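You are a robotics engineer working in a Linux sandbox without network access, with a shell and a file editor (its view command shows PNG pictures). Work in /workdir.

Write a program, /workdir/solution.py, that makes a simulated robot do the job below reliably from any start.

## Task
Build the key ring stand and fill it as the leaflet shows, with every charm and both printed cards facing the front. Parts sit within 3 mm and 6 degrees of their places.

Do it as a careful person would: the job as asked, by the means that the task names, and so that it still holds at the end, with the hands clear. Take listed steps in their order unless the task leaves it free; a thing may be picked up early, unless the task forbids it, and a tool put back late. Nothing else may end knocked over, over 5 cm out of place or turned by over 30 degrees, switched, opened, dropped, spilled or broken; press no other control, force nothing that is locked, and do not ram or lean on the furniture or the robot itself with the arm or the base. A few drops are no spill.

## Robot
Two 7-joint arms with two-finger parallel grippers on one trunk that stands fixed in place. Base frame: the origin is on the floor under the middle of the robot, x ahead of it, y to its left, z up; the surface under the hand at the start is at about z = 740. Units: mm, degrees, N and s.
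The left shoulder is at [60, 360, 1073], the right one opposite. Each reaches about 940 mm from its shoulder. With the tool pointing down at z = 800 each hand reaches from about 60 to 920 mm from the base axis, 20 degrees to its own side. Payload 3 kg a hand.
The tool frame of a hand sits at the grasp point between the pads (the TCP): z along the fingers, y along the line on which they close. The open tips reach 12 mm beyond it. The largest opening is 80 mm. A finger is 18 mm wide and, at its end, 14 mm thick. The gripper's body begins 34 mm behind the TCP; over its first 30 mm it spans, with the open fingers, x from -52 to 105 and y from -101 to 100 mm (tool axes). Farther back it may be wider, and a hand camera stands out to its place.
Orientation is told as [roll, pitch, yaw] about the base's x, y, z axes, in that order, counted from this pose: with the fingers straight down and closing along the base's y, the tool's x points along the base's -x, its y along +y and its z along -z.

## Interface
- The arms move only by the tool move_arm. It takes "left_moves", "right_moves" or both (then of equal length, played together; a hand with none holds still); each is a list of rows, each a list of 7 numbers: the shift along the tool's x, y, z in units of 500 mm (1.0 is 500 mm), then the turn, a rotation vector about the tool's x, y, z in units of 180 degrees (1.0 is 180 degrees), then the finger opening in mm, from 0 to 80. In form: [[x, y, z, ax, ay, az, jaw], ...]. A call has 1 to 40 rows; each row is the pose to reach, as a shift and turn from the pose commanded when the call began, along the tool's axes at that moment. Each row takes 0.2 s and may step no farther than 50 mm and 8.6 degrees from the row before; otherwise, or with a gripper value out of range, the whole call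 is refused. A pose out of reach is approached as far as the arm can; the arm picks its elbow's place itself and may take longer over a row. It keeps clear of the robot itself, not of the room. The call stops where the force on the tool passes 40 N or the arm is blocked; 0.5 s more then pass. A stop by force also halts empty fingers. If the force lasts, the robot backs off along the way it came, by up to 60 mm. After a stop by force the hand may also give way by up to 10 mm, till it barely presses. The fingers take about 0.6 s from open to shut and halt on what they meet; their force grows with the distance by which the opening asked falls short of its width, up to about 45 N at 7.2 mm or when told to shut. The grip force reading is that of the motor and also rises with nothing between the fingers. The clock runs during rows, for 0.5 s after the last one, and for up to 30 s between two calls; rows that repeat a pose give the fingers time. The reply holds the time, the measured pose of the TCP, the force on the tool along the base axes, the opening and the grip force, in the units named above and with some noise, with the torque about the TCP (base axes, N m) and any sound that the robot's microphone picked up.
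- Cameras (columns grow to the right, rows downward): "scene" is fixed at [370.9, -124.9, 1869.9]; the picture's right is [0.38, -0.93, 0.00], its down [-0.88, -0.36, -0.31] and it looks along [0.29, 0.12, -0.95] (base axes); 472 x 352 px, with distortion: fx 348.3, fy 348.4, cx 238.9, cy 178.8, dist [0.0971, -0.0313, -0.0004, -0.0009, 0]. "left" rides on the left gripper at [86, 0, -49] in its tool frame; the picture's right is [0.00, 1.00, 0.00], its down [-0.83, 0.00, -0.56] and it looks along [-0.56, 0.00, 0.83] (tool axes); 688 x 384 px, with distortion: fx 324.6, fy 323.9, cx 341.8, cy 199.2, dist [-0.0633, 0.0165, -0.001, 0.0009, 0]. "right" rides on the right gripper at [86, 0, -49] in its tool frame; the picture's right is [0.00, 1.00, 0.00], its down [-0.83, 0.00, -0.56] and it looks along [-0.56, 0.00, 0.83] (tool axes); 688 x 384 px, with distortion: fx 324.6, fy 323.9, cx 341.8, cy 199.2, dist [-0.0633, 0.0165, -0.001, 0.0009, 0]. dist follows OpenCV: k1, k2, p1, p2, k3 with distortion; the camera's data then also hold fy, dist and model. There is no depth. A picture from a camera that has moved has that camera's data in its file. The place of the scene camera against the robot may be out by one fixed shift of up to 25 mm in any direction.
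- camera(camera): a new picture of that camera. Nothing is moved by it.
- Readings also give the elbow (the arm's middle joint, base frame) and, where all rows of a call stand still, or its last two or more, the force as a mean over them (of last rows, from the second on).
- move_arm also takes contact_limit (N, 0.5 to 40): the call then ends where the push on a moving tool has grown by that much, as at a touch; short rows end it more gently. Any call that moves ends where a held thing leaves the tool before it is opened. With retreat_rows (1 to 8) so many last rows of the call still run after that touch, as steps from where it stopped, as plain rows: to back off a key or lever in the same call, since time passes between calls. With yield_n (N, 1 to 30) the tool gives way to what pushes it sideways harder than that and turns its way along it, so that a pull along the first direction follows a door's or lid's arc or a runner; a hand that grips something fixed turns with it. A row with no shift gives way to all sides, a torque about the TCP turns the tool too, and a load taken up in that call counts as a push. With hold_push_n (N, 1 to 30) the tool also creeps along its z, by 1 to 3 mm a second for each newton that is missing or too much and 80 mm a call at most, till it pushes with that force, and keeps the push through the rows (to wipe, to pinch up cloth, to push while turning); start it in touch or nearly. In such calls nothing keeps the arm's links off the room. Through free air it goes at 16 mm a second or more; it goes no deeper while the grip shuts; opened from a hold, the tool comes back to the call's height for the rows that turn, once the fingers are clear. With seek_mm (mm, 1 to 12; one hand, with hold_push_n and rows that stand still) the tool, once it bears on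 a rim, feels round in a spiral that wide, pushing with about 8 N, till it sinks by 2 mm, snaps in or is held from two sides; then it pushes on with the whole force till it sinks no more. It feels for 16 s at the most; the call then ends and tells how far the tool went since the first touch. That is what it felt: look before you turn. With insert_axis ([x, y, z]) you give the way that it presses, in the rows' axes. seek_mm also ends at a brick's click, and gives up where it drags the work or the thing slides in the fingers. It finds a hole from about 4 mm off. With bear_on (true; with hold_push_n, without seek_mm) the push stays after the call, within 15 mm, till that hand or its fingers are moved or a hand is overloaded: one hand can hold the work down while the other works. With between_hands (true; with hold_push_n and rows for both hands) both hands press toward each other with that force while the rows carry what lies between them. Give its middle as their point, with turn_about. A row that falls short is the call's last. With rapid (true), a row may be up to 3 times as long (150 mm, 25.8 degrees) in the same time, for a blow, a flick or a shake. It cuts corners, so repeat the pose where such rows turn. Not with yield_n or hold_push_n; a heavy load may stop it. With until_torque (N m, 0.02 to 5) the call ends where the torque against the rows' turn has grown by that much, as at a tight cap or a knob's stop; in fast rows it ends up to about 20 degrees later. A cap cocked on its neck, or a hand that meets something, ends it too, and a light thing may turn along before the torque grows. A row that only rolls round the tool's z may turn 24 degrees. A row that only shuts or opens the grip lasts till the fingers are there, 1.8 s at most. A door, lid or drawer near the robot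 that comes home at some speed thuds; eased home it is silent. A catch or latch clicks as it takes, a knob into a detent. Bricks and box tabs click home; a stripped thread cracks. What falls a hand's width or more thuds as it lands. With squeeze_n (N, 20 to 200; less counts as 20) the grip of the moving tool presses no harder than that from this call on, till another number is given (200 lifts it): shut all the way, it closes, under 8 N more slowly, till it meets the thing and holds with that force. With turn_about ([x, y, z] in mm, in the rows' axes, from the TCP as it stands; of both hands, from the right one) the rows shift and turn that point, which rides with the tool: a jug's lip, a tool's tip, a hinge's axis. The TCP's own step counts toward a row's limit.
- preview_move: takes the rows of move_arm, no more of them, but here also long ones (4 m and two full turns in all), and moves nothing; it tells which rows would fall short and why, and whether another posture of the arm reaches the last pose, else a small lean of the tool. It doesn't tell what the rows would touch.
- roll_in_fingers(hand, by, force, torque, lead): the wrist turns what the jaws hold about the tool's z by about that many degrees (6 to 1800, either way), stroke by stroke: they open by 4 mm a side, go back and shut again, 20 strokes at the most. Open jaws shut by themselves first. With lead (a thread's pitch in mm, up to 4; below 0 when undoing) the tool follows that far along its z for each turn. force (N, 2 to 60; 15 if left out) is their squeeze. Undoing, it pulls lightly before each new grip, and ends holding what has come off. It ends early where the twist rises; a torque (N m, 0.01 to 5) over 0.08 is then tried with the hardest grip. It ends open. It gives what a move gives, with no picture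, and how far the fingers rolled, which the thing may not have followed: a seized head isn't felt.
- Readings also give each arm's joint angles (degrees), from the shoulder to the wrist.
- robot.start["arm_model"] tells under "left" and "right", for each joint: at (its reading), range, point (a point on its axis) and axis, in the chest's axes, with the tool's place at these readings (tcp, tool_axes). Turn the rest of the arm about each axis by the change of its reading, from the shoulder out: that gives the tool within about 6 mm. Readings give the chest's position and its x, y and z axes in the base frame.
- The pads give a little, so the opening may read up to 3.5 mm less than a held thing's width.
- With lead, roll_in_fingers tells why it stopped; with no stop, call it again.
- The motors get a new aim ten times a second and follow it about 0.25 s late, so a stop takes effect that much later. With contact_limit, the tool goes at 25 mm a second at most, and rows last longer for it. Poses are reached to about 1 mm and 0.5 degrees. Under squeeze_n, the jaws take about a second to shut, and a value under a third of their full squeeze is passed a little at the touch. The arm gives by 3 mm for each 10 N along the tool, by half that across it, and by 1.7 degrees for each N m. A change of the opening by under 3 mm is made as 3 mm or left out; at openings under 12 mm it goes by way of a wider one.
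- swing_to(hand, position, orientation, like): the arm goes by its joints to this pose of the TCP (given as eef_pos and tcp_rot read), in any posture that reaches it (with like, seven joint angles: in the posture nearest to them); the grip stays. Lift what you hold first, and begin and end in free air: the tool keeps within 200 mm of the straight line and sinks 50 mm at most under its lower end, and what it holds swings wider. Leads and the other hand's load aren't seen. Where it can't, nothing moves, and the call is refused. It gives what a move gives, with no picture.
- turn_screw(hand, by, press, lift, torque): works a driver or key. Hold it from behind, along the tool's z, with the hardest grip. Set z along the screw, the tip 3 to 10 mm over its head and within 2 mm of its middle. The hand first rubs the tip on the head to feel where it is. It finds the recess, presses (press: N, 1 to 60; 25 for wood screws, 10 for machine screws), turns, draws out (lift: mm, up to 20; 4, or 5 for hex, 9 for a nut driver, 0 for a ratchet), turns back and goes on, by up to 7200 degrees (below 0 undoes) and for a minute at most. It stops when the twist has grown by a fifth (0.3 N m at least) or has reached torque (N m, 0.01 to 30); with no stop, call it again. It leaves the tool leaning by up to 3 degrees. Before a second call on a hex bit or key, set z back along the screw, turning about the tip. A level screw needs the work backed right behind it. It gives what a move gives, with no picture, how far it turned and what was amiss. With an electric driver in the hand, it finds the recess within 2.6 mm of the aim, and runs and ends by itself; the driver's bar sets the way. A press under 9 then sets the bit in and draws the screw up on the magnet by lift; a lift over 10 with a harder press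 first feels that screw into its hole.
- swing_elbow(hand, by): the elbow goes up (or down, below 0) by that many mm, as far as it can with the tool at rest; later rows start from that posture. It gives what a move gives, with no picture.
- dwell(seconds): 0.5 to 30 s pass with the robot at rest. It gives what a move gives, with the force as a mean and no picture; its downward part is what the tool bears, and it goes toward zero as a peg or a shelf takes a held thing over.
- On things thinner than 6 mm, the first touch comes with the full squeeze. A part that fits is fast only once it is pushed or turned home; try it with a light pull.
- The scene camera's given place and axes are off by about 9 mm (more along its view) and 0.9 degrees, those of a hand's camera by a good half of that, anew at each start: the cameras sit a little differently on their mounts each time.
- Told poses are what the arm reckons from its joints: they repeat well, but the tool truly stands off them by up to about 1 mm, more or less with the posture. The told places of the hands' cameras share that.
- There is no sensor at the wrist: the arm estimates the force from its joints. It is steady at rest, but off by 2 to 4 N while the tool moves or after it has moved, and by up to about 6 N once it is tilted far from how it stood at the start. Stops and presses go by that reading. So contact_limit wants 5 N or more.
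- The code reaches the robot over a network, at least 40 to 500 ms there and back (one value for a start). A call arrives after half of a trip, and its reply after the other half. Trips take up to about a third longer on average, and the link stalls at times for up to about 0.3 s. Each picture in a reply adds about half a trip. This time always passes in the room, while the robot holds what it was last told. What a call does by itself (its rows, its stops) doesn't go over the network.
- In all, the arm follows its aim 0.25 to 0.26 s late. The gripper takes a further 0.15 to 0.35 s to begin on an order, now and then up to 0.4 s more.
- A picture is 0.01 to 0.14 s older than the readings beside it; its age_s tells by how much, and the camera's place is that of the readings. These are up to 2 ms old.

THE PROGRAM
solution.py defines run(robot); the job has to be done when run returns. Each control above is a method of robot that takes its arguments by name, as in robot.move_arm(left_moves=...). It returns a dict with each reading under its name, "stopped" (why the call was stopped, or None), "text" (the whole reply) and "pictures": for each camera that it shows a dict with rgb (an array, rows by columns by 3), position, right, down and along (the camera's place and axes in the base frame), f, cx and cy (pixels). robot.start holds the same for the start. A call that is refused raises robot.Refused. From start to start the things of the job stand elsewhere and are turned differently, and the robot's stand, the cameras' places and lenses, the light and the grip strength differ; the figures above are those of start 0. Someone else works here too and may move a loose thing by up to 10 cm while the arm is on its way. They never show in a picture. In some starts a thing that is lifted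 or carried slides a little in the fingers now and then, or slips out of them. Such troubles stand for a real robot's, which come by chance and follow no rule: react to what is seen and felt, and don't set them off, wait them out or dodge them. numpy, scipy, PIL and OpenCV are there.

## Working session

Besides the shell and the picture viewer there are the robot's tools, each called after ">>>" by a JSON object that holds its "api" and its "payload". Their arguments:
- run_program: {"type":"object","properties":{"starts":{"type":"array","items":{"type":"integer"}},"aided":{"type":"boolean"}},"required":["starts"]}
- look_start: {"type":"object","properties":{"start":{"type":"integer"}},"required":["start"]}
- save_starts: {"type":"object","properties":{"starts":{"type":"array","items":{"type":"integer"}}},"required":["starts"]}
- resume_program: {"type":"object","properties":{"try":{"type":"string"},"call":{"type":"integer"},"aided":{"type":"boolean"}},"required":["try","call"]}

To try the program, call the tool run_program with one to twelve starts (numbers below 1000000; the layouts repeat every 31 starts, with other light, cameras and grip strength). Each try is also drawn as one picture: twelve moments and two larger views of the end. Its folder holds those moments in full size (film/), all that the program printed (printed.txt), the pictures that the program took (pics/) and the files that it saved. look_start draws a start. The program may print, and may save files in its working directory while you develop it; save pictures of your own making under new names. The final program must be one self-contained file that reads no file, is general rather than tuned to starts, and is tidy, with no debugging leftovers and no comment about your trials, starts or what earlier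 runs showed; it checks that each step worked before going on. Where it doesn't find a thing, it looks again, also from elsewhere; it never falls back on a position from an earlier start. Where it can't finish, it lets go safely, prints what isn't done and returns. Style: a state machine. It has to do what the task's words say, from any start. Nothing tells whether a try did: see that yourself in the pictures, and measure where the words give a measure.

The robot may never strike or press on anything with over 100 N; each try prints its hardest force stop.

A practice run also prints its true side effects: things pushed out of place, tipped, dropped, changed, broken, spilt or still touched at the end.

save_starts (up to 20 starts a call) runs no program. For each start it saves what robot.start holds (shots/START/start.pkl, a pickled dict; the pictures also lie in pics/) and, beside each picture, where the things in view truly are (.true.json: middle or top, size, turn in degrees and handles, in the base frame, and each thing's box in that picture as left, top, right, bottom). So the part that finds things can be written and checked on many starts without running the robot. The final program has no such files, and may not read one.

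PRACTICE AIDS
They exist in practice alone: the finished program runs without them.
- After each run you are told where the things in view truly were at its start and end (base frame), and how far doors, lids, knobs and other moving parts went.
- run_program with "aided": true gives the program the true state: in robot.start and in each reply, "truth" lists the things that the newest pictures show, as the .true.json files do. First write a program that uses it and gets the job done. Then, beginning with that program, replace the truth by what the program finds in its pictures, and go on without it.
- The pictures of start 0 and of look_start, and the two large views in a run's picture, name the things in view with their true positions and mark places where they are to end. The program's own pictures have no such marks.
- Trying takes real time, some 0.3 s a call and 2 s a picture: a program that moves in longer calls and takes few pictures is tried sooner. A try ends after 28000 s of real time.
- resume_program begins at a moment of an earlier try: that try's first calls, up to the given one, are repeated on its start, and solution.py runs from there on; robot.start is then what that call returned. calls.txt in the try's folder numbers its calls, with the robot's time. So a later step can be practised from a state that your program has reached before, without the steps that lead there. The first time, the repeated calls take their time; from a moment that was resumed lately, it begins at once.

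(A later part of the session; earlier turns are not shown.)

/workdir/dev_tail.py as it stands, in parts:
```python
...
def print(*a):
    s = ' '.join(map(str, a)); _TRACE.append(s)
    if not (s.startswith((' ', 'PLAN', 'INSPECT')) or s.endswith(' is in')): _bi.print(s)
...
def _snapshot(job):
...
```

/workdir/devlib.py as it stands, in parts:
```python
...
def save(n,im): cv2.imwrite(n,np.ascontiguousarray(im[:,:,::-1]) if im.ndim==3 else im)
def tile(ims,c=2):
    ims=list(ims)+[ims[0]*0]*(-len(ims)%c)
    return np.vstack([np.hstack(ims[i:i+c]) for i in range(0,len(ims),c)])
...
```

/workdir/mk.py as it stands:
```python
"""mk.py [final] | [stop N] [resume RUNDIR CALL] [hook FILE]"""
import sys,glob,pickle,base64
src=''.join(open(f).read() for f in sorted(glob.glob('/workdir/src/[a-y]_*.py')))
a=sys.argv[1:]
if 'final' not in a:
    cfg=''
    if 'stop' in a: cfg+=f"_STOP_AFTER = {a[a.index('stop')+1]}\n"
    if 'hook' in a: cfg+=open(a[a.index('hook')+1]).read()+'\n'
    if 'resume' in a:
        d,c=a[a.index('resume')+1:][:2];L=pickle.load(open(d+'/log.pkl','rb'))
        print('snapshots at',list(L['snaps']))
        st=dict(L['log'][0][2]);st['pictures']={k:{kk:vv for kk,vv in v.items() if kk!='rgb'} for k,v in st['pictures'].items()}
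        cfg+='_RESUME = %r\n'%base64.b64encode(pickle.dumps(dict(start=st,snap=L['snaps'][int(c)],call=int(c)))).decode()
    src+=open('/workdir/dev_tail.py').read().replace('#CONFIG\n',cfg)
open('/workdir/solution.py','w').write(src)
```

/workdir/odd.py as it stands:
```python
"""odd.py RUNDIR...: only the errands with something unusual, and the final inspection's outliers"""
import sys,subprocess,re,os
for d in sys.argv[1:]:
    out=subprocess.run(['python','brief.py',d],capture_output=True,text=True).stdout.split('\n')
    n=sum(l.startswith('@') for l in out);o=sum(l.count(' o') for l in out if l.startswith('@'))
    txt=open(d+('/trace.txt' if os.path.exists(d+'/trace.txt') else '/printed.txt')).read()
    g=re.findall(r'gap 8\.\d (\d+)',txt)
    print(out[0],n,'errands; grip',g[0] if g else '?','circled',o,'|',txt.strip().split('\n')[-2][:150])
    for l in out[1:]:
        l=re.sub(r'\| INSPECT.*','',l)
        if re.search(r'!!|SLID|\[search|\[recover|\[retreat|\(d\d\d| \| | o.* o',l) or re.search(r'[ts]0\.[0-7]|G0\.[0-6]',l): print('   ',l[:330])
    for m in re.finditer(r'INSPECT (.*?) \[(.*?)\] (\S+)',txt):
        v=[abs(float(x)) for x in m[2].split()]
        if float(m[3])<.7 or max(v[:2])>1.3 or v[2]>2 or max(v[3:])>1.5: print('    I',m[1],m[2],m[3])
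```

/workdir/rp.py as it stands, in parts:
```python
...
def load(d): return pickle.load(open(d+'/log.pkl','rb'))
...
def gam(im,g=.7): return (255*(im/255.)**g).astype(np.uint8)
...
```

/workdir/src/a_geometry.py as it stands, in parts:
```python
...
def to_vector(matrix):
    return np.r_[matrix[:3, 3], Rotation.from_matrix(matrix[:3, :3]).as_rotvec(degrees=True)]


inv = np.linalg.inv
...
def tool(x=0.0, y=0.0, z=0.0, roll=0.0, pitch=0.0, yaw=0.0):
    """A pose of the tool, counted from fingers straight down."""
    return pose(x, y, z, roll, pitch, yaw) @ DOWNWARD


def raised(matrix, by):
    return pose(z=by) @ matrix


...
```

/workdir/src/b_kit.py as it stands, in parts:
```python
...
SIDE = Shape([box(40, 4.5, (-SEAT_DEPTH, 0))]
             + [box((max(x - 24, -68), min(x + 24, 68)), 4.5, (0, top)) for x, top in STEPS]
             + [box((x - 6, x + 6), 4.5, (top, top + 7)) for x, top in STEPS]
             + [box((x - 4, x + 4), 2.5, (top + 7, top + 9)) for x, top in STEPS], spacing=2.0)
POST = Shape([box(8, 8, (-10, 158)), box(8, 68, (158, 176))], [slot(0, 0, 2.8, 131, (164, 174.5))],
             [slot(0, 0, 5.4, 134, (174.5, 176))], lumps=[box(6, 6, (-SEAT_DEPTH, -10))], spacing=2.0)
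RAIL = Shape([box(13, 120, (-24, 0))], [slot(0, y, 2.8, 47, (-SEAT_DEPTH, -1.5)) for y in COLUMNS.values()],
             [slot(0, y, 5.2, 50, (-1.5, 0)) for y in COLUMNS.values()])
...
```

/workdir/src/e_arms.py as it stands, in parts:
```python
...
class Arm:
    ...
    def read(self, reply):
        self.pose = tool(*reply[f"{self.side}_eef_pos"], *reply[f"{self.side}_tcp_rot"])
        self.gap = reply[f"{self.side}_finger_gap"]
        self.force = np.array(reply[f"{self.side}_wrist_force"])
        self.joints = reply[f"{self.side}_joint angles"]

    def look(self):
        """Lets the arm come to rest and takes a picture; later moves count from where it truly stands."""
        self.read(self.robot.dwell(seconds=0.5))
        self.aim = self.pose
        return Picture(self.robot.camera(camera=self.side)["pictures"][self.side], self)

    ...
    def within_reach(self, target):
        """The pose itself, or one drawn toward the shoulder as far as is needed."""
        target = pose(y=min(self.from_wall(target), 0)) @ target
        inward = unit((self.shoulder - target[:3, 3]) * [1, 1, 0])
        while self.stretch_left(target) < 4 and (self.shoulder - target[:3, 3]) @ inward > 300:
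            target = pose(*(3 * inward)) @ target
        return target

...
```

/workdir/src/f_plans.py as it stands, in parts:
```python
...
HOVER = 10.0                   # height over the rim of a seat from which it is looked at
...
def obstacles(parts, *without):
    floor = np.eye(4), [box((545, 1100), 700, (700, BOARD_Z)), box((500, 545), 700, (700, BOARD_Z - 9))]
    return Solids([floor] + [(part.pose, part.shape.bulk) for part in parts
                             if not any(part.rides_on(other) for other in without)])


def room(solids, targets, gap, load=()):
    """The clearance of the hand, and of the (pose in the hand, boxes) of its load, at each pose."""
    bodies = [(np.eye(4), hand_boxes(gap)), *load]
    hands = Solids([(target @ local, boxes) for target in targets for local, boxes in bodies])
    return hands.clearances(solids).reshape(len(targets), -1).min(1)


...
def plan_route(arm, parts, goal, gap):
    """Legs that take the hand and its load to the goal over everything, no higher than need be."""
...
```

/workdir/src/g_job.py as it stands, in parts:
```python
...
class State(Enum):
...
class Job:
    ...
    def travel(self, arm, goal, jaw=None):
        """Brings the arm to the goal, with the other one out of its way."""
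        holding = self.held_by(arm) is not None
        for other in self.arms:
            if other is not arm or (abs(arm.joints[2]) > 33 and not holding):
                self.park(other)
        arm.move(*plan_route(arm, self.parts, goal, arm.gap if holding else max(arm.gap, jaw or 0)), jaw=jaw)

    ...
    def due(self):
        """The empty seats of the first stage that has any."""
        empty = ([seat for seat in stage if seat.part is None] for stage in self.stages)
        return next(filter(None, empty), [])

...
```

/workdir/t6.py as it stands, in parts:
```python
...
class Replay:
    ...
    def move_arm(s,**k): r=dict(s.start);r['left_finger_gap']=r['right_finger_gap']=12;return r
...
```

```bash
cd /workdir && for s in 64 68 69 71 73 79; do echo "=== $s"; grep -n -B7 -A3 "held thing left" runs/023_start$s/trace.txt | grep -v "fit \|support\|set_in: \|take: " | cut -c1-210; done
```

```text
=== 64
182-    #94 cam left
185-    #95 139s move l n5 [ 558.6 -229.3  767.1] e [ 0.4  0.3 -0.  -0.3  0.2  0. ] F [ 0.1 -0.2 -0.8] gap 38.0 0.0 
186-    #96 140s move l n1 [ 558.7 -229.   766.8] e [ 0.5  0.6 -0.3 -0.  -0.   0. ] F [ 0.   0.3 -0.7] gap 25.8 41.9 
187-    #97 142s move l n4 [ 557.9 -229.2  789.3] e [-0.3  0.4  0.2 -0.  -0.   0. ] F [ 0.4  0.1 -0.6] gap 25.8 42.1 
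188-  [set_in]
189:    #98 143s move l n11 [ 559.  -226.2  858.6] e [ -82.7 -222.9   39.    -0.1   -0.1    6.6] F [-0.8  0.3 -1.3] gap 0.0 32.0 stopped in row 4 (left hand): the held thing left the tool; the commanded pose is
191-  [recover]
192-    #99 147s move l n12 [ 518.9 -226.6 1030.2] e [-0.1 -0.4  0.2 -0.1 -0.1  0.1] F [ 0.2  0.2 -0.7] gap 14.1 0.0 
193-    #100 148s dwel l n0 [ 519.1 -226.5 1029.8] e [ 0.1 -0.3 -0.2  0.   0.   0. ] F [ 0.6  0.  -0.9] gap 14.1 0.0 
=== 68
295-    #147 cam left
298-    #148 225s move l n5 [815.  340.  813.1] e [ 0.5  0.1  0.2 -0.  -0.2  0.2] F [0.1 1.4 1.5] gap 13.8 0.1 
299-    #149 227s move l n1 [814.9 339.8 812.8] e [ 0.4 -0.1 -0.1 -0.2 -0.   0.2] F [-0.2  0.5  1.1] gap 1.2 36.5 
300-    #150 228s move l n4 [814.9 339.8 834.7] e [ 0.4 -0.1 -0.2 -0.2 -0.   0.2] F [ 1.9 -0.3  0.8] gap 1.2 35.7 
301-  [set_in]
302:    #151 230s move l n16 [814.8 340.4 980.8] e [ 66.4 330.9 -27.9  -0.3  -0.2   2.2] F [ 0.2 -0.2  1.3] gap 0.0 28.2 stopped in row 5 (left hand): the held thing left the tool; the commanded pose is now the
304-  [recover]
305-    #152 233s move l n13 [ 774.9  340.5 1030. ] e [ 0.1  0.1  0.   0.  -0.1  0.1] F [0.7 0.1 2.1] gap 14.0 0.1 
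306-    #153 234s dwel l n0 [ 774.9  340.6 1030.3] e [ 0.1  0.2  0.3  0.  -0.1  0. ] F [0.6 0.2 2.2] gap 14.0 0.0 
=== 69
283-    #139 cam right
286-    #140 256s move r n5 [ 629.  -221.1  767.2] e [-0.4  0.1 -0.1  0.2 -0.2  0.2] F [0.3 0.1 0.1] gap 37.9 0.0 
287-    #141 258s move r n1 [ 629.  -221.1  767. ] e [-0.4  0.1 -0.3  0.2 -0.2  0.2] F [0.3 0.3 0.2] gap 25.9 27.5 
288-    #142 259s move r n4 [ 629.  -221.4  789.1] e [-0.4 -0.2 -0.2  0.3 -0.2  0.2] F [-0.6  0.7 -2.4] gap 25.9 27.6 
289-  [set_in]
290:    #143 261s move r n35 [ 628.3 -221.3  927.6] e [ -32.1 -110.7   80.     0.4    0.3 -178.1] F [-0.7  0.1 -0.5] gap 0.0 20.7 stopped in row 4 (right hand): the held thing left the tool; the commanded pose 
292-  [recover]
293-    #144 265s move r n13 [ 588.6 -221.  1030.4] e [0.3 0.3 0.4 0.1 0.1 0.1] F [-0.3  0.1 -1.8] gap 13.9 0.0 
294-    #145 266s dwel r n0 [ 588.6 -221.  1030.5] e [0.3 0.3 0.5 0.1 0.  0. ] F [-0.4 -0.2 -1.6] gap 13.9 0.0 
=== 71
411-    #195 273s move l n8 [589.7 173.7 851.8] e [ 0.1 -0.4 -0.3 -0.2 -0.2  0.1] F [-1.3  1.6  1.3] gap 14.3 0.1 
412-    #196 274s dwel l n0 [589.6 173.7 851.9] e [ 0.  -0.4 -0.2 -0.2 -0.2  0.1] F [-1.   1.6  1. ] gap 14.3 0.0 
413-    #197 cam left
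416-    #198 276s move l n5 [589.8 174.  822.2] e [-0.  -0.  -0.2  0.3 -0.   0.1] F [-0.5  0.3  2.9] gap 14.3 0.0 
417-    #199 277s move l n1 [589.9 174.  822.1] e [ 0.1 -0.  -0.3  0.3 -0.   0.1] F [-0.6  0.4  3.1] gap 1.4 37.0 
418:    #200 278s move l n4 [589.8 173.9 844.1] e [-0.  -0.1 -0.3  0.3 -0.   0.1] F [-1.   0.6 -0.3] gap 0.0 27.2 stopped in row 4 (left hand): the held thing left the tool; the commanded pose is now the measur
420-  [recover]
421-    #201 282s move l n13 [ 549.5  174.3 1029.9] e [-0.3  0.4 -0.1 -0.1 -0.   0.1] F [-1.9 -1.2 -1.1] gap 14.0 0.1 
422-    #202 283s dwel l n0 [ 549.8  174.4 1029.9] e [ 0.   0.5 -0.1 -0.1  0.   0. ] F [-1.9 -1.  -0.9] gap 14.0 0.0 
=== 73
312-    #156 cam left
315-    #157 283s move l n5 [814.9 339.6 812.6] e [ 0.  -0.6 -0.2  0.1 -0.  -0.3] F [ 1.8 -0.1  1.6] gap 13.9 0.1 
316-    #158 285s move l n1 [814.9 339.5 812.8] e [ 0.  -0.7 -0.   0.1 -0.  -0.3] F [ 2.  -0.2  1.7] gap 1.2 42.0 
317-    #159 286s move l n4 [814.9 339.6 835.4] e [ 0.  -0.6  0.6  0.1 -0.  -0.3] F [ 0.7  0.3 -0.3] gap 1.2 42.1 
318-  [set_in]
319:    #160 289s move l n16 [ 804.   286.6 1029.4] e [ 60.3 276.2  20.5  -0.   -0.3   0.7] F [ 0.7  0.6 -0.1] gap 0.0 32.1 stopped in row 8 (left hand): the held thing left the tool; the commanded pose is now 
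321-  [recover]
322-    #161 293s move l n13 [ 763.8  286.8 1030. ] e [-0.2  0.2  0.  -0.   0.1  0.2] F [ 1.  -0.4 -0.1] gap 13.9 0.2 
323-    #162 294s dwel l n0 [ 763.8  286.5 1030. ] e [-0.2 -0.1  0.   0.   0.1  0. ] F [ 1.4 -0.2 -0.5] gap 13.9 0.1 
--
455-    #218 387s move l n13 [589.  365.7 850.8] e [ 0.4 -0.  -1.  -0.2 -0.1 -0.2] F [1.2 0.  2.4] gap 14.3 0.0 
456-    #219 388s dwel l n0 [589.1 365.8 851.2] e [ 0.5  0.1 -0.6 -0.2 -0.1 -0.1] F [ 0.9 -0.1  2.4] gap 14.3 0.0 
457-    #220 cam left
460-    #221 391s move l n5 [589.3 366.1 821.6] e [-0.1  0.5  0.2 -0.1 -0.1 -0.2] F [1.1 0.2 2.8] gap 14.3 0.0 
461-    #222 393s move l n1 [589.6 365.7 821.9] e [0.2 0.1 0.5 0.2 0.  0.1] F [1.4 0.8 2.6] gap 1.2 42.0 
462:    #223 395s move l n4 [589.5 365.6 843.3] e [ 0.1 -0.  -0.1  0.2  0.   0.1] F [ 0.4 -0.9 -0.9] gap 0.0 31.0 stopped in row 4 (left hand): the held thing left the tool; the commanded pose is now the measur
464-  [recover]
465-    #224 398s move l n13 [ 549.6  366.  1029.8] e [ 0.1  0.4 -0.2  0.  -0.2  0. ] F [1.9 0.1 0. ] gap 13.9 0.0 
466-    #225 400s dwel l n0 [ 549.5  365.8 1030.2] e [ 0.   0.2  0.2 -0.  -0.2 -0.1] F [ 1.3  0.  -0.5] gap 13.9 0.0 
--
1004-    #446 cam left
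1007-    #447 808s move l n5 [740.4 376.5 822.9] e [ 0.2 -0.6  0.   0.2 -0.2  0.4] F [ 0.3 -0.5  1.3] gap 14.3 0.1 
1008-    #448 809s move l n1 [740.3 376.4 823.2] e [ 0.1 -0.7  0.3  0.2 -0.2  0.3] F [-0.1 -0.4  1.3] gap 1.2 42.6 
1009-    #449 811s move l n4 [740.1 376.3 845.3] e [-0.1 -0.8  0.4  0.2 -0.2  0.4] F [ 2.1 -0.8 -0.7] gap 1.2 42.1 
1010-  [set_in]
1011:    #450 813s move l n13 [728.9 333.5 950. ] e [ 65.3 245.3  40.7   0.1  -0.4   0.9] F [ 1.1 -0.2  1. ] gap 0.0 30.4 stopped in row 6 (left hand): the held thing left the tool; the commanded pose is now th
1013-  [recover]
1014-    #451 817s move l n13 [ 688.8  334.  1029.8] e [-0.1  0.5 -0.2 -0.1 -0.1  0.1] F [ 1.2 -0.2 -1.1] gap 13.9 0.0 
1015-    #452 818s dwel l n0 [ 688.8  334.  1029.6] e [-0.1  0.5 -0.4 -0.1 -0.1 -0.1] F [ 0.9 -0.1 -1.4] gap 13.9 0.0 
=== 79
253-    #125 186s move r n12 [ 735.9 -430.1  796.4] e [ 1.7  0.  -1.2  0.5  0.2 -0. ] F [ 1.3 -1.5 -0.2] gap 37.6 0.0 
254-    #126 187s dwel r n0 [ 735.9 -429.9  796.6] e [ 1.7  0.2 -1.   0.5  0.1 -0. ] F [ 1.3 -1.3 -0.4] gap 37.6 0.1 
255-    #127 cam right
258-    #128 189s move r n5 [ 734.9 -430.1  767.5] e [-0.1 -0.3  0.1 -0.1 -0.1  0.1] F [1.2 1.  1. ] gap 37.6 0.0 
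259-    #129 190s move r n1 [ 734.7 -430.   767.4] e [-0.3 -0.2 -0.  -0.1 -0.   0.2] F [1.  1.1 1.1] gap 25.6 28.9 
260:    #130 191s move r n4 [ 735.1 -430.6  789.2] e [ 0.1 -0.8 -0.2 -0.1 -0.1  0.1] F [ 0.8  1.4 -1.2] gap 0.0 22.8 stopped in row 4 (right hand): the held thing left the tool; the commanded pose is now the me
262-  [recover]
263-    #131 194s move r n13 [ 694.8 -430.8 1030.3] e [-0.3 -0.2  0.3 -0.1  0.2 -0.2] F [ 0.   0.4 -1.3] gap 14.0 0.1 
264-    #132 196s dwel r n0 [ 695.4 -430.4 1029.9] e [ 0.3  0.2 -0.1 -0.1  0.3 -0.1] F [-0.4  0.8 -1. ] gap 14.0 0.1 
```

```bash
cd /workdir && python odd.py runs/023_start{65,66,72,74,76,80} | cut -c1-300
```

```text
== runs/023_start65 27 errands; grip 25 circled 0 | the stand is built and filled
    @230 left price card -> price card 353s t0.92 s0.99 G0.67 SLID0.83(3.9,0.0,5.9) | set_in: the price card does not go in s0.99 G0.34 SLID0.77(5.4,1.7,2.6) c0.97
    @361 left red -> white r2 556s t0.95 s0.91 G0.57 c0.86
    @400 left white -> white r2 623s t0.94 s0.90 G0.55 c0.87
    I left side  0.1 -0.4 -0.   0.  -0.   0.1 0.67
    I rail 2  0.   0.1  0.3 -0.1  0.2 -0.1 0.66
    I rail 3 -0.2  0.5  0.1 -0.  -0.1 -0.1 0.69
    I sign -0.1  0.  -2.8  0.1 -0.1 -0.  0.85
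    I price card  0.   0.2  0.  -0.   0.  -0.  0.32
== runs/023_start66 26 errands; grip 27 circled 0 | the stand is built and filled
    @119 right rail -> rail 1 189s t0.60 [search] s0.95
    @229 left blue -> blue r1 367s t0.85 s0.94 G0.54 c0.90
    @354 left white -> white r3 575s t0.95 s0.77 [search] s0.75 s0.28 s0.80 G0.80 c0.85
    I post -0.   0.1 -0.  -0.  -0.  -0.  0.65
    I rail 2  0.2  0.4 -0.5 -0.  -0.7 -0.  0.65
    I rail 3  0.4 -0.1 -0.1  0.1 -0.1 -0.1 0.56
== runs/023_start72 28 errands; grip 30 circled 43 | not done: blue key ring in row 3, yellow key ring in row 3, yellow key ring in row 2
    @177 left yellow -> yellow r1 256s t0.87 s0.91 G0.67 c0.93
    @194 left blue -> blue r1 278s t0.90 s0.95 G0.68 c0.93
    @281 left red -> white r2 396s t0.97 s0.88 G0.69 SLID0.82(-0.1,3.1,-1.8) o o c0.86
    @376 left blue -> blue r2 544s t0.89 s0.78 G0.38 | set_in: the blue key ring in row 2 does not go in s0.86 G0.33 SLID0.44(-1.7,0.3,-0.4) | set_in: the blue key ring in row 2 does not go in s0.74 [search] s0.81 s0.30 s0.82 G0.48
    @410 left blue -> blue r2 600s t0.85 s0.87 G0.64 c0.84
    @427 left blue -> yellow r2 617s t0.98 s0.87 G0.68 o o o | set_in: the yellow key ring in row 2 does not go in s0.88 G0.80 o o o | set_in: the yellow key ring in row 2 does not go in s0.98 G0.65 o o o
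    @463 left blue -> yellow r2 680s t0.93 s0.89 G0.72 o o o | set_in: the yellow key ring in row 2 does not go in s0.89 G0.75 o o o | set_in: the yellow key ring in row 2 does not go in s0.97 G0.92
    @496 left blue -> yellow r2 726s t0.96 s0.91 G0.72 o o o | set_in: the yellow key ring in row 2 does not go in s0.89 G0.72 o o o | set_in: the yellow key ring in row 2 does not go in s0.97 G0.82
    @529 left blue -> yellow r2 774s t0.97 s0.90 G0.72 o o o | set_in: the yellow key ring in row 2 does not go in s0.90 G0.79 o o o | set_in: the yellow key ring in row 2 does not go in s0.97 G0.90 o
    @563 left blue -> yellow r2 824s t0.92 s0.92 G0.70 o o o | set_in: the yellow key ring in row 2 does not go in s0.90 G0.70 o o o | set_in: the yellow key ring in row 2 does not go in s0.97 G0.73 o
    @597 left blue -> yellow r2 874s t0.97 s0.91 G0.69 o o o | set_in: the yellow key ring in row 2 does not go in s0.89 G0.76 o o o | set_in: the yellow key ring in row 2 does not go in s0.97 G0.72 [finish] | not done: blue key ring in row 3, yellow key ring in row 3, yellow key ring in row 2 | END
== runs/023_start74 26 errands; grip 33 circled 0 | the stand is built and filled
    @170 left price card -> price card 255s t0.95 s0.99 G0.69 c0.98
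    @386 left blue -> yellow r2 584s t0.98 s0.97 G0.66 c0.90
    @423 left blue -> yellow r2 640s t0.98 s0.96 G0.60 c0.92
    I post  0.1 -0.1 -2.3 -0.   0.7  0.1 0.85
    I rail 2  0.5 -0.3  0.3 -0.1  0.3 -0.  0.68
    I rail 3  0.5  0.1  0.   0.2  0.  -0.1 0.56
    I sign -0.   0.  -2.1  0.2 -0.  -0.  0.85
== runs/023_start76 25 errands; grip 29 circled 1 | the stand is built and filled
    I post -0.   0.1 -0.2  0.  -0.1 -0.  0.63
    I rail 2  0.4  0.5  0.7 -0.1  0.5 -0.2 0.65
    I rail 3 -0.2 -0.3  0.1  0.2 -0.1 -0.1 0.67
    I sign -0.  -0.  -2.2 -0.  -0.   0.  0.85
    I yellow key ring in row 2  0.1 -0.   0.1  0.   0.   0.  0.67
== runs/023_start80 27 errands; grip 44 circled 2 | the stand is built and filled
    @222 left red -> red r1 365s t0.89 s0.96 G0.58 o c0.94
    I sign -0.   0.  -2.7  0.1 -0.  -0.  0.85
    I yellow key ring in row 3  0.2  0.2  2.6 -0.5 -0.  -0.  0.7
```

```bash
cd /workdir && cat > t21.py <<'E'
from rp import *
ims=[]
for d,calls in (('023_start68',None),('023_start73',None),('017_start0',None)):
    L=load('runs/'+d)
    for i,(n,a,r) in enumerate(L['log']):
        if n=='move_arm' and r['stopped'] and 'left the tool' in r['stopped']:
            cams=[k for k in range(i,min(i+8,len(L['log']))) if L['log'][k][0]=='camera'][:2]
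            print(d,i,cams, [l for l in r['text'].split('\n') if 'ound' in l or 'thud' in l])
            for k in cams:
                s=L['log'][k][1]['camera'];ims.append(gam(L['log'][k][2]['pictures'][s]['rgb']))
save('v/drops.png',tile(ims,2))
E
python t21.py
```

```text
023_start68 151 [154, 157] []
023_start73 160 [163, 166] ['heard: thud']
023_start73 223 [226, 229] []
023_start73 450 [453, 456] ['heard: thud']
017_start0 352 [] []
```

View /workdir/v/drops.png

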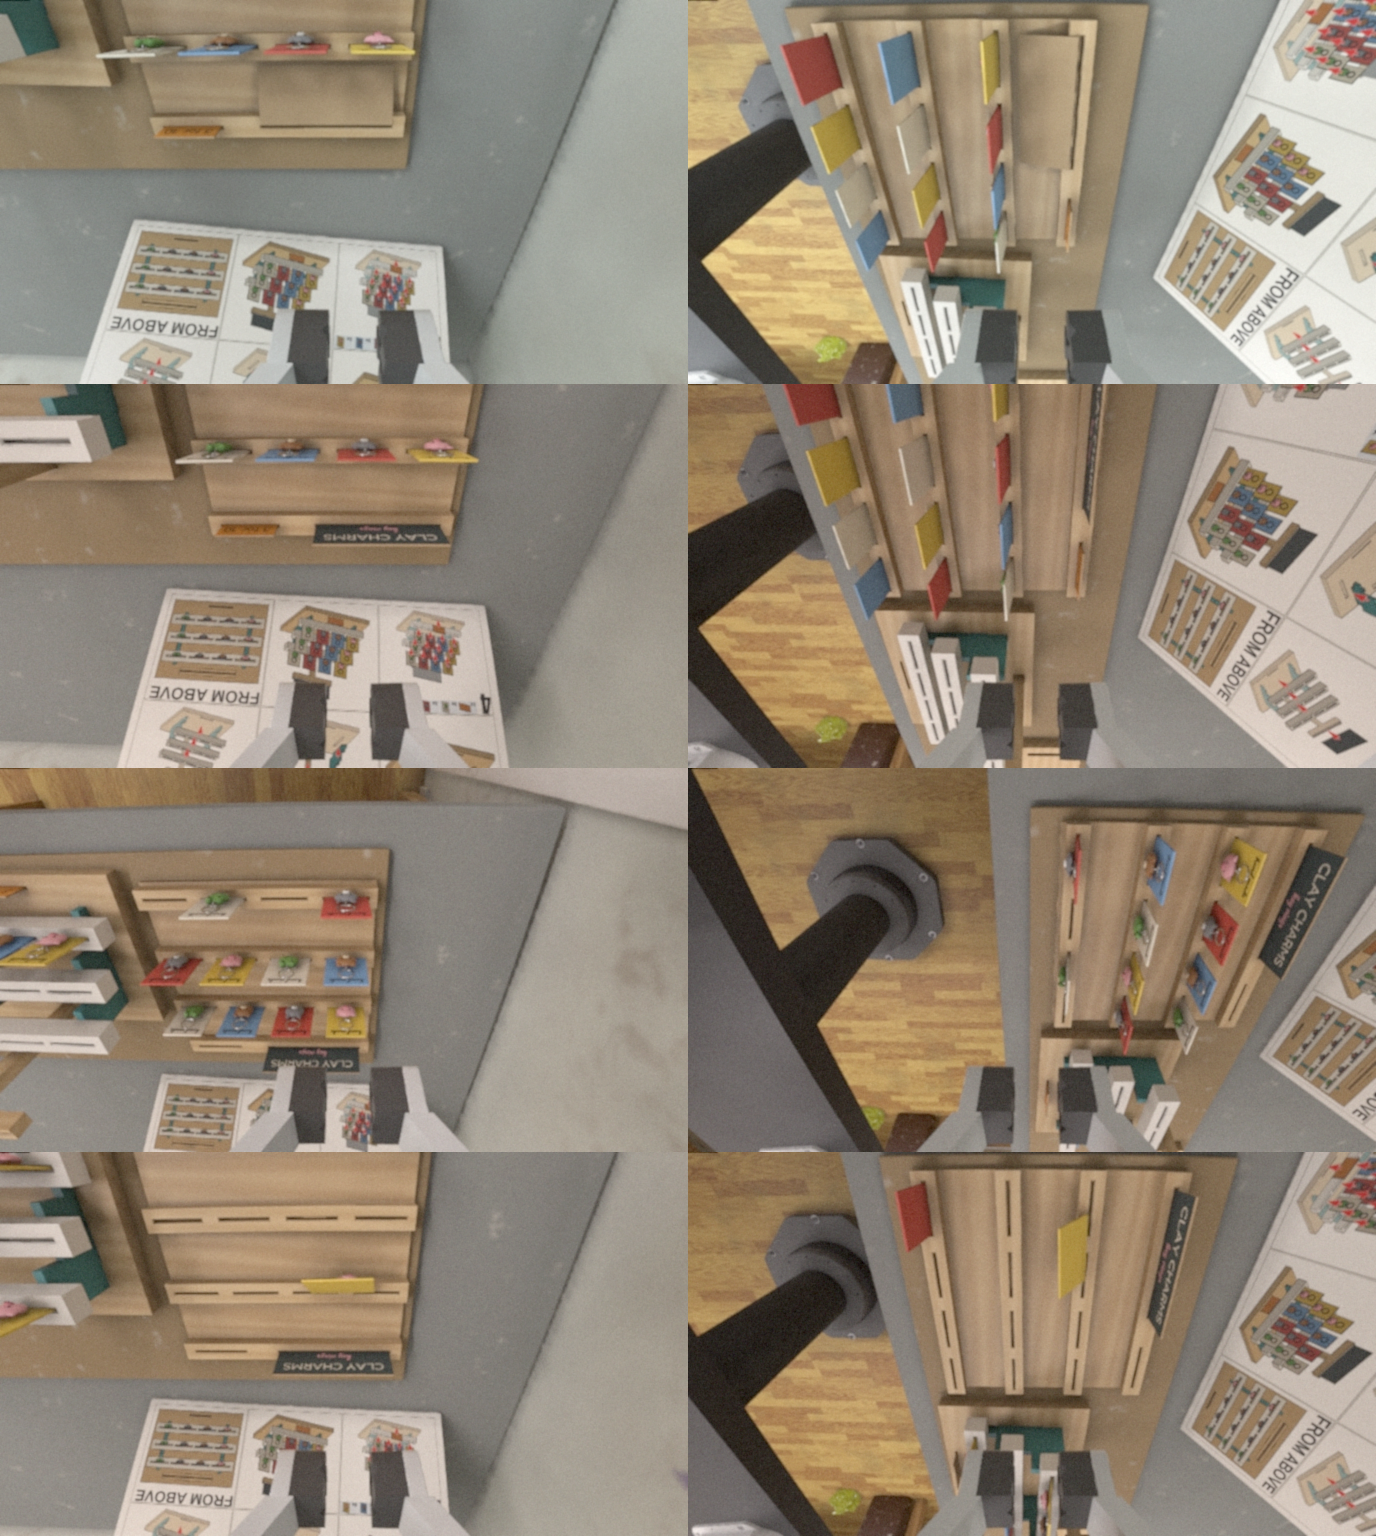

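```bash
cd /workdir && awk '/PLAN @376/,/PLAN @463/' runs/023_start72/trace.txt | grep -v "dwel" | sed -e 's/  */ /g' | cut -c1-150 | head -120
```

```text
PLAN @376 left blue -> blue key ring in row 2 [ 0. 27. 39. 70. 90.]
 [take]
 #377 552s move l n34 [671.8 144.5 885. ] e [ 0.6 -0.3 0.6 -0.3 0.2 0.1] F [ 0.4 -0.1 -1.6] gap 14.3 0.1 
 #379 cam left
 fit base [-1.21 -0.57 0.24 -0.08 -0.07 -0.15]
 support base 0.89
 fit rail [ 0.21 -0.37 0.48 0.04 -0.13 0.03]
 support rail 0.83
 fit rail [ 0.24 -0.29 0.68 0.04 -0.11 0.04]
 support rail 0.83
 #380 556s move l n5 [669.3 116. 874.9] e [-0.2 0. 0.3 -0.1 -0.1 0.1] F [-0.6 -1.7 -2.5] gap 14.3 0.0 
 #381 557s move l n1 [669.5 116. 874.8] e [-0. 0. 0.2 -0.1 -0.1 0.1] F [-0.3 -2. -2.4] gap 1.1 29.8 
 #382 558s move l n4 [668.9 116.1 896.6] e [-0.6 0.1 -0. 0. -0.1 0.1] F [-0.1 -0.4 -2.3] gap 1.1 30.0 
 [set_in]
 #383 559s move l n3 [668. 61.2 897.7] e [ 0.6 1.8 1.4 0.5 -0.3 0.2] F [-0.7 3.9 -1.2] gap 1.4 30.1 
 #385 cam left
 fit base [-0.09 -0.14 -0.67 -0.07 0.11 -0. ]
 support base 0.78
 fit rail [ 0.04 0.21 -0.06 0.04 0.02 0.12]
 support rail 0.62
 fit rail [-0.17 -0.29 0.86 -2.29 -1.93 0.92]
 support rail 0.51
 fit grasp [-0.16 0.12 -0.24 -0.06 0.02 -0.04]
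 support blue 0.38
 fit grasp [-0.31 0. 2.36 -0.07 -0.44 -0.07]
 support blue 0.37
 #386 562s move l n3 [667.7 56.6 894.6] e [ 0. -2.6 6.6 -0.5 -0.4 -0.5] F [ 1. 1. 14.2] gap 1.4 29.7 
 #387 564s move l n5 [667.9 55.2 890.6] e [ 0.2 -5.2 10.6 -0.7 -0.4 -0.6] F [ 0.7 -3. 21.6] gap 1.4 29.9 
 #388 565s move l n3 [667.2 58.6 894.1] e [-0.5 -1.8 -1.4 -0.5 0.1 -0.5] F [-0.1 -1.4 -2.2] gap 1.4 29.4 
set_in: the blue key ring in row 2 does not go in
 [set_in]
 #389 566s move l n1 [667.1 57.1 893.8] e [-0.7 -1.9 -1.7 -0.5 0.1 -0.4] F [-0.1 -0.6 -2.7] gap 1.4 29.9 
 #391 cam left
 fit base [ 0.24 0.21 -0.45 -0.34 -0.46 -0.04]
 support base 0.86
 fit rail [ 0. -0.85 0.36 0.09 -0.96 0.12]
 support rail 0.84
 fit rail [-0.07 -1.08 -1.92 3.19 -1.61 0.75]
 support rail 0.8
 fit grasp [-0.15 -0.21 -0.21 0.05 0.01 0.01]
 support blue 0.33
 fit grasp [-1.7 -0.41 0.3 0.08 -0.42 0.02]
 support blue 0.44
 #392 568s move l n1 [665.8 58.3 889.7] e [-0.2 -0.3 1.2 -0.1 0. 0.1] F [-1. -0.7 -1. ] gap 1.4 30.4 
 #393 570s move l n5 [666.5 58.7 889. ] e [ 0.4 -0. 8.5 -0. -0.1 0.1] F [-2.9 0.9 15.7] gap 1.4 30.3 
 #394 571s move l n3 [665.6 58.4 896. ] e [-0.5 -0.3 0. -0.1 0.1 0.1] F [-0.4 -1.4 -2.9] gap 1.4 30.2 
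set_in: the blue key ring in row 2 does not go in
 [set_in]
 #395 573s move l n4 [667.9 114.7 897.2] e [-1. -1.7 2. -0.6 -0.2 0.2] F [ 0.4 -6.8 1.3] gap 1.4 30.0 
 #397 cam left
 fit base [-0.55 0.69 -0.55 -0.11 0.03 -0.07]
 support base 0.74
 [search]
 #398 580s move l n27 [ 616.6 3.8 1077.7] e [ 0.9 -0.1 -2.3 0.7 0.3 -0. ] F [ 1. 1.1 -2.1] gap 1.4 29.9 
 #400 cam left
 fit base [ 0.49 1.66 0.11 0.12 -0.21 0.22]
 support base 0.81
 support base 0.3
 [set_in]
 #401 588s move l n27 [671. 117.5 897.4] e [ 1.6 0.3 0.8 0. -0.2 -0.2] F [-0.4 2.1 1. ] gap 1.4 30.4 
 #403 cam left
 fit base [-0.62 -1.42 -0.56 -0.22 -0.22 -0.14]
 support base 0.82
 fit rail [ 0.37 0.19 0.07 -0.01 -0.5 0.36]
 support rail 0.56
 fit rail [ 0.18 0.18 3.22 -1.19 -3.29 0.69]
 support rail 0.66
 fit grasp [-0.16 -0.08 -0.12 -0.04 -0.01 -0.1 ]
 support blue 0.48
 fit grasp [-0.65 -0.03 2. -0.05 -1.27 -0.09]
 support blue 0.48
 #404 591s move l n3 [669. 118.1 888.9] e [ 0.7 1.6 1. 0.6 -0.3 0.3] F [2.8 2.4 3. ] gap 1.4 29.7 
 #405 593s move l n5 [668.5 117.2 881.5] e [ 0.6 1.5 1.6 0.6 -0.3 0.2] F [ 1.2 -1.1 3.2] gap 1.4 30.5 
 #406 594s move l n5 [669.3 117.3 880.1] e [ 1.4 1.6 9.2 -0.5 -0.6 0.1] F [-1.2 2.4 22.2] gap 1.4 30.2 
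 #407 595s move l n3 [669.4 118.8 878.2] e [ 1.5 3.1 10.8 -0.5 -0.6 0.2] F [-1.6 4.2 25.6] gap 1.4 29.5 
 #408 597s move l n3 [668. 117. 878.7] e [ 0.1 1.3 0.8 0.2 -0.4 0.2] F [ 1.9 -1.6 1.3] gap 1.4 29.7 
 #409 598s move l n1 [668.4 117.7 879.8] e [ 0.5 2. 1.9 0.4 -0.6 0.2] F [ 0.8 -3.3 -2.6] gap 14.3 0.1 
 #410 600s move l n3 [667.6 143.2 887. ] e [-1. -0.7 -1.1 -0.2 -0.1 0.2] F [-0.8 -1.8 -3. ] gap 14.3 0.1 
 [check]
 [choose]
PLAN @410 left blue -> blue key ring in row 2 [ 0. 27. 39. 70. 90.]
 [take]
 #411 600s move l n1 [669. 144.4 883.3] e [-1.1 -0.8 0.1 -0.3 -0. -0. ] F [ 1.3 -2.4 -1.9] gap 14.3 0.1 
 #413 cam left
 fit base [-0.28 0.08 0.3 -0.18 -0.1 -0.17]
 support base 0.85
 fit rail [-0.14 -0.67 0.33 0.03 0.09 0.04]
 support rail 0.77
 fit rail [-0.1 -0.76 0.72 0.05 4.4 -0.13]
 support rail 0.76
 #414 604s move l n5 [670.7 119.8 880.2] e [ 1.5 3.5 5.9 -0.2 0.1 0.2] F [-2.2 5.6 11.4] gap 14.6 1.1 
 #415 605s move l n1 [671.6 118.7 880.3] e [ 2.4 2.4 6. -0.1 0. 0.3] F [-0.1 3.4 10.8] gap 1.4 30.2 
 #416 606s move l n4 [669.9 116.4 896.1] e [ 0.7 0.1 -0.2 0.3 0.2 0.2] F [ 2.2 0.2 -3.9] gap 1.4 29.9 
 [set_in]
 #417 608s move l n3 [667.4 62.8 901.8] e [ 0.1 0.3 -0.3 0.3 0.3 0.2] F [ 0.5 -2.6 -2.4] gap 1.4 30.0 
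 #419 cam left
 fit base [ 0.32 -0.43 -0.31 -0.42 -0.32 0.13]
 support base 0.87
 fit rail [ 0.01 -0.77 0.32 -0.11 0.06 0.12]
 support rail 0.83
 fit rail [-0.05 -0.86 2.29 0.94 -2.45 0.45]
 support rail 0.71
 fit grasp [-0.12 -0.21 -0.07 0.05 -0.01 -0.02]
 support blue 0.64
 fit grasp [-4.56 -0.08 -1.39 0.03 -1.64 -0. ]
 support blue 0.73
 #420 610s move l n1 [666.9 61.3 894.2] e [ 0.1 -0.4 0.2 -0.1 -0.3 0.1] F [ 0.8 -0.7 -2.9] gap 1.4 30.2 
 #421 612s move l n5 [666.9 61.6 886.7] e [ 0.2 -0.4 0.7 -0.1 -0.3 -0. ] F [ 0.2 -1.8 -2. ] gap 1.4 29.8 
 #422 613s move l n5 [667.3 61.7 879.7] e [ 0.6 -0.3 2.7 -0.5 -0.3 -0. ] F [-1.3 -0.8 4.9] gap 1.4 29.9 
 #423 614s move l n1 [667. 61.7 880. ] e [ 0.3 -0.3 0.6 -0.3 -0.3 -0. ] F [-0.4 -2.1 -0.2] gap 1.4 30.1 
 #424 615s move l n1 [666.7 61.5 878.9] e [-0. -0.5 -0.5 -0.3 -0.3 -0. ] F [-0.5 -2.5 -1.8] gap 14.3 0.0 
 #425 616s move l n3 [667.5 90.1 888.7] e [-0.1 -0.1 -0.7 -0.3 -0.3 0.1] F [ 0.9 -1.7 -2.1] gap 14.3 0.1 
 [check]
 #427 cam left
 fit base [-0.09 0.33 0.48 -0.2 -0.13 -0.1 ]
 support base 0.84
 fit blue [ 0.19 -0.19 0.06 0.01 0.03 -0.06]
 support blue 0.37
 fit blue [-1.52 0.27 -0.7 -0.36 4.53 0.54]
 support blue 0.77
```

```bash
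cd /workdir && cat > t22.py <<'E'
from rp import *
L=load(sys.argv[1]);ims=[]
for k in map(int,sys.argv[2:]):
    s=L['log'][k-L['offset']][1]['camera'];im=gam(L['log'][k-L['offset']][2]['pictures'][s]['rgb']).copy()
    cv2.putText(im,str(k),(5,20),0,.7,(255,255,0),2);ims.append(im)
save('v/p.png',tile(ims,2))
E
python t22.py runs/023_start72 379 385 391 403 427 431
```

```text
Traceback (most recent call last):
  File "/workdir/t22.py", line 4, in <module>
    s=L['log'][k-L['offset']][1]['camera'];im=gam(L['log'][k-L['offset']][2]['pictures'][s]['rgb']).copy()
      ~~~~~~~~~~~~~~~~~~~~~~~~~~^^^^^^^^^^
KeyError: 'camera'
```

View /workdir/v/p.png

```text
The path /workdir/v/p.png does not exist. Please provide a valid path.
```

```bash
cd /workdir && python t22.py runs/023_start72 379 385 391 403 427 419
```

```text
(no output)
```

View /workdir/v/p.png

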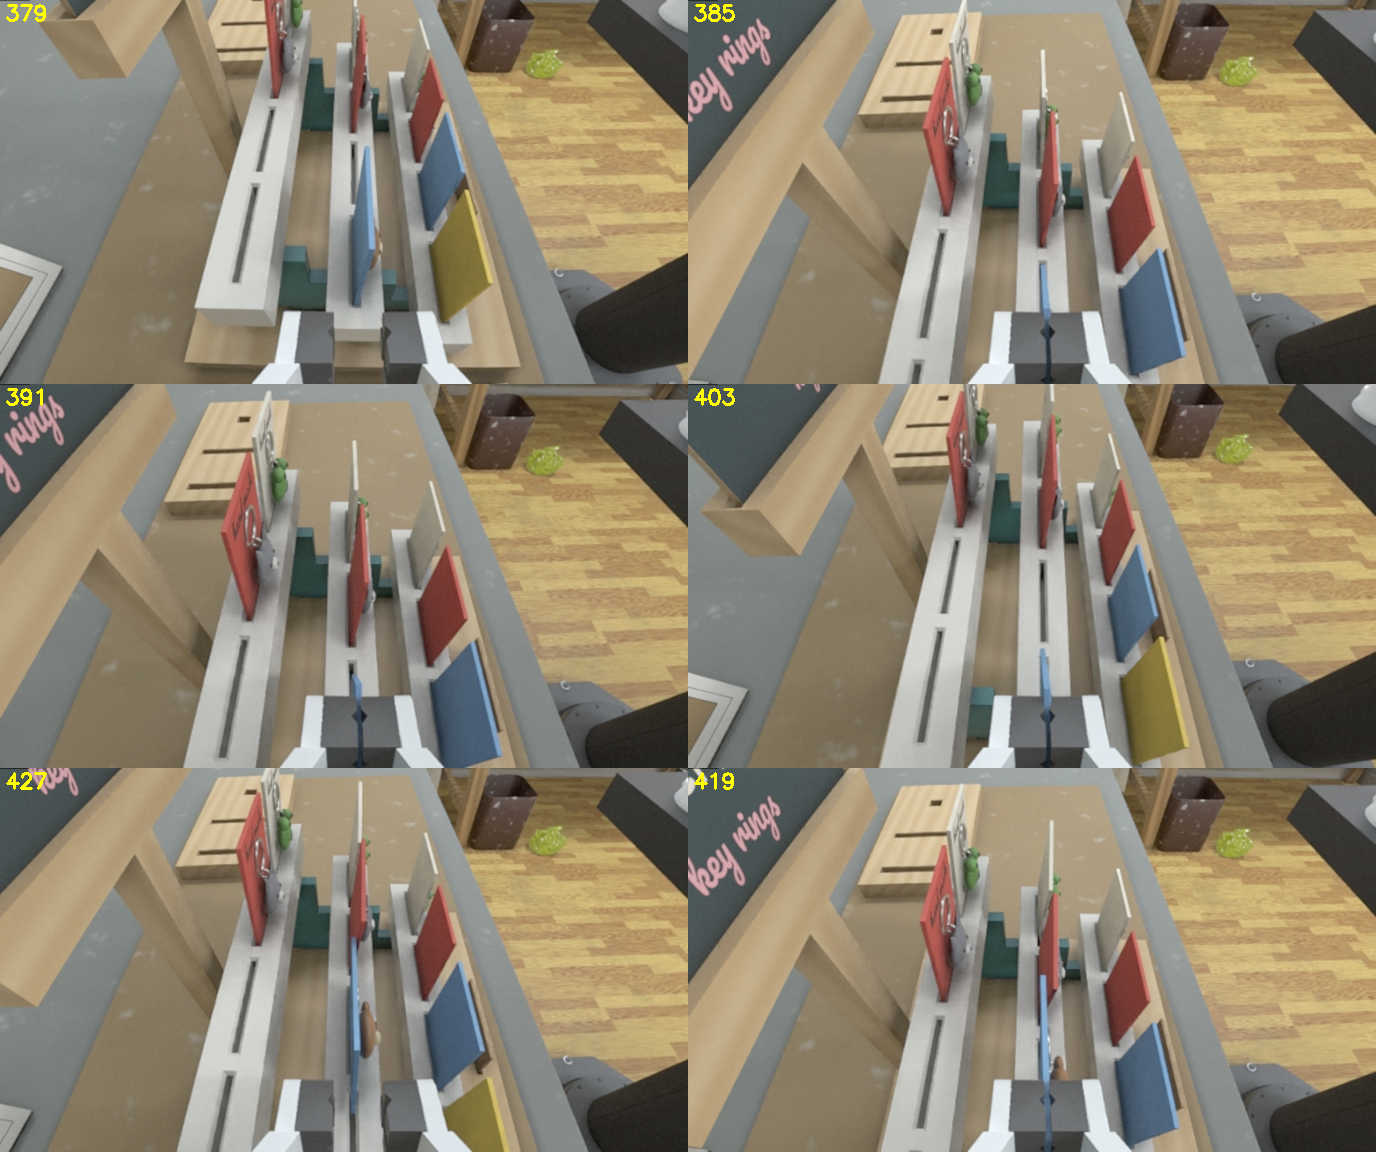

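```bash
cd /workdir && python -c "import cv2;print(cv2.__version__, hasattr(cv2,'createLineSegmentDetector'))"; grep -n "PLAN" runs/023_start74/trace.txt | cut -c1-100 | head -12
cat > hook_drop.py <<'E'
def _drop(job, R, row):
    """practice only: opens the fingers in the given row of the carry"""
    arm, seat, part = job.plan.arm, job.plan.seat, job.plan.part
    goal = raised(seat.pose @ inv(arm.grasp.local @ part.local), seat.depth + HOVER)
    path = arm.path(*plan_route(arm, job.parts, goal, arm.gap))[:row + 4]
    rows = [[*map(float, to_vector(inv(arm.aim) @ t) / np.repeat([500, 180], 3)), 0.0 if k < row else float(job.plan.opening)] for k, t in enumerate(path)]
    arm.read(R.move_arm(**{arm.side + '_moves': rows})); arm.aim = path[-1]; arm.jaw = job.plan.opening
    print('DROPPED', part.name, 'row', row, 'at', path[min(row + 1, len(path) - 1)][:3, 3].round())
    return path[min(row + 1, len(path) - 1)]
def _HOOK(job, R):
    rng = np.random.default_rng(_SEED + int(R.start['left_eef_pos'][0] * 10))
    inner = job.set_in; R.scenes = []; n = [0]
    which = _WHICH(rng)
    def set_in():
        arm, part, seat = job.plan.arm, job.plan.part, job.plan.seat
        n[0] += 1
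        if not which(part, n[0]): return inner()
        took = arm.aim
        at = _drop(job, R, int(rng.integers(0, 6)))
        held = at @ arm.grasp.local @ part.local
        job.parts.remove(part)
        x, y = held[:2, 3]; calls = []
        for yaw in (65, -20, -105, -190):
            view = arm.within_reach(tool(x, y, 940 if part.shape is not RAIL else 1000, yaw=yaw * arm.sign))
            while room(obstacles(job.parts), [view], 14)[0] < 20: view = arm.within_reach(raised(view, 15))
            job.travel(arm, view, jaw=14); arm.look(); calls.append(len(R.log) - 1 + _OFFSET)
        dummy = job.base
        R.scenes.append(dict(snap=_snapshot(job), calls=calls, name=part.name, held=held))
        _pickle.dump(R.scenes, open('scenes.pkl', 'wb'))
        if part.shape in (SIDE, POST, RAIL): return None
        job.due()[0].part = dummy
        return State.CHOOSE
    job.set_in = set_in
    job.inspect = lambda: None
E
(cat hook_drop.py; echo '_SEED=1
def _WHICH(rng): return lambda part, n: part.root is not None and n % 3 == 1') > h.py; python mk.py hook h.py resume runs/023_start74 170
```

```text
4.12.0 True
28:PLAN @25 right side -> left side [-2.  0. 40.  0.  0.]
71:PLAN @44 right side -> drag [-2.  0. 40.  0.  0.]
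113:PLAN @66 right post -> post [  0. -25. 168.   0.  90.]
154:PLAN @83 right side -> right side [-2.  0. 40.  0.  0.]
195:PLAN @100 right rail -> rail 1 [ 0.  0. -6.  0. 90.]
232:PLAN @117 right rail -> rail 2 [   0. -104.   -6.    0.   90.]
269:PLAN @134 right rail -> rail 3 [   0. -104.   -6.    0.   90.]
306:PLAN @151 left sign -> sign [  0.  40.  42.   0. -90.]
349:PLAN @170 left price card -> price card [  0.   0.  30.   0. -90.]
386:PLAN @187 left yellow -> yellow key ring in row 1 [  0.   0.  52.   0. -90.]
427:PLAN @204 left blue -> blue key ring in row 1 [  0.   0.  52.   0. -90.]
468:PLAN @221 left red -> red key ring in row 1 [  0.   0.  52.   0. -90.]
snapshots at [25, 44, 66, 83, 100, 117, 134, 151, 170, 187, 204, 221, 238, 255, 274, 291, 310, 329, 348, 367, 386, 406, 423, 440, 457, 474, 491]
```

>>> {"api": "resume_program", "payload": {"try": "runs/023_start74", "call": 170, "aided": true}}

```text
start 74: the program ran to its end; ended at 778 s after 323 calls; force stops 0; side effects: none; picture: runs/024_start74/film.png
truly, at the start (base frame, mm): key ring stand base middle [728.0, -59.0, 759.0], turned 9.0 degrees; stepped side middle [795.0, -280.0, 802.0], turned -90.0 degrees; stepped side middle [795.0, -350.0, 802.0], turned -90.0 degrees; slotted rail middle [572.0, -375.0, 761.0], turned -90.0 degrees; slotted rail middle [629.0, -375.0, 761.0], turned -90.0 degrees; slotted rail middle [686.0, -375.0, 761.0], turned -90.0 degrees; carded pig key ring middle [659.0, 188.0, 791.0], turned -90.0 degrees; carded pig key ring middle [584.0, 252.0, 791.0], turned -90.0 degrees; carded pig key ring middle [734.0, 316.0, 791.0], turned -90.0 degrees; carded bear key ring middle [584.0, 124.0, 791.0], turned -90.0 degrees; carded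 bear key ring middle [734.0, 188.0, 791.0], turned -90.0 degrees; carded bear key ring middle [659.0, 316.0, 791.0], turned -90.0 degrees; carded cat key ring middle [584.0, 316.0, 791.0], turned -90.0 degrees; carded cat key ring middle [659.0, 124.0, 791.0], turned -90.0 degrees; carded cat key ring middle [734.0, 252.0, 791.0], turned -90.0 degrees; carded frog key ring middle [659.0, 252.0, 791.0], turned -90.0 degrees
truly, at the end (base frame, mm): key ring stand base middle [662.0, -57.0, 759.0], turned -90.0 degrees; stepped side middle [662.0, 28.0, 802.0], turned -90.0 degrees; stepped side middle [661.0, -142.0, 802.0], turned -90.0 degrees; slotted rail middle [613.0, -57.0, 795.0], turned 90.0 degrees; slotted rail middle [662.0, -58.0, 823.0], turned 90.0 degrees; slotted rail middle [710.0, -57.0, 851.0], turned -90.0 degrees; carded pig key ring middle [703.0, 29.0, 885.0], turned -90.0 degrees; carded pig key ring middle [607.0, 29.0, 829.0], turned -90.0 degrees; carded pig key ring middle [668.0, 34.0, 866.0], turned -87.0 degrees; carded bear key ring middle [607.0, -28.0, 829.0], turned -90.0 degrees; carded bear key ring middle [691.0, 154.0, 761.0], turned -177.0 degrees; carded bear key ring middle [654.0, 22.0, 863.0], turned -92.0 degrees; carded cat key ring middle [583.0, 320.0, 795.0], turned -91.0 degrees; carded cat key ring middle [659.0, -67.0, 858.0], turned -78.0 degrees; carded cat key ring middle [703.0, -86.0, 885.0], turned -90.0 degrees; carded frog key ring middle [658.0, 253.0, 791.0], turned -90.0 degrees
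DROPPED price card row 2 at [815. 135. 953.]
DROPPED red row 3 at [590. 293. 947.]
DROPPED red row 2 at [ 663. -113.  916.]
DROPPED white row 1 at [664. 241. 952.]
DROPPED blue row 0 at [662.  13. 896.]
set_in: the yellow key ring in row 2 does not go in
set_in: the yellow key ring in row 2 does not go in
DROPPED blue row 1 at [690.  99. 951.]
set_in: the yellow key ring in row 2 does not go in
DROPPED yellow row 4 at [662.  39. 910.]
END 777.4
```

```bash
cd /workdir && cat > t23.py <<'E'
from rp import *
ims=[]
for d in sys.argv[1:]:
    L=load(d)
    for n,sc in enumerate(pickle.load(open(d+'/scenes.pkl','rb'))):
        row=[]
        for k in sc['calls'][1:3]:
            s=L['log'][k-L['offset']][1]['camera'];im=gam(L['log'][k-L['offset']][2]['pictures'][s]['rgb'])[:300,144:544].copy()
            cv2.putText(im,f"{d[5:]} {n} {sc['name']}",(5,20),0,.5,(255,255,0),1);row.append(im)
        ims.append(np.hstack(row))
save('v/p.png',tile(ims,2))
E
python t23.py runs/024_start74
```

```text
(no output)
```

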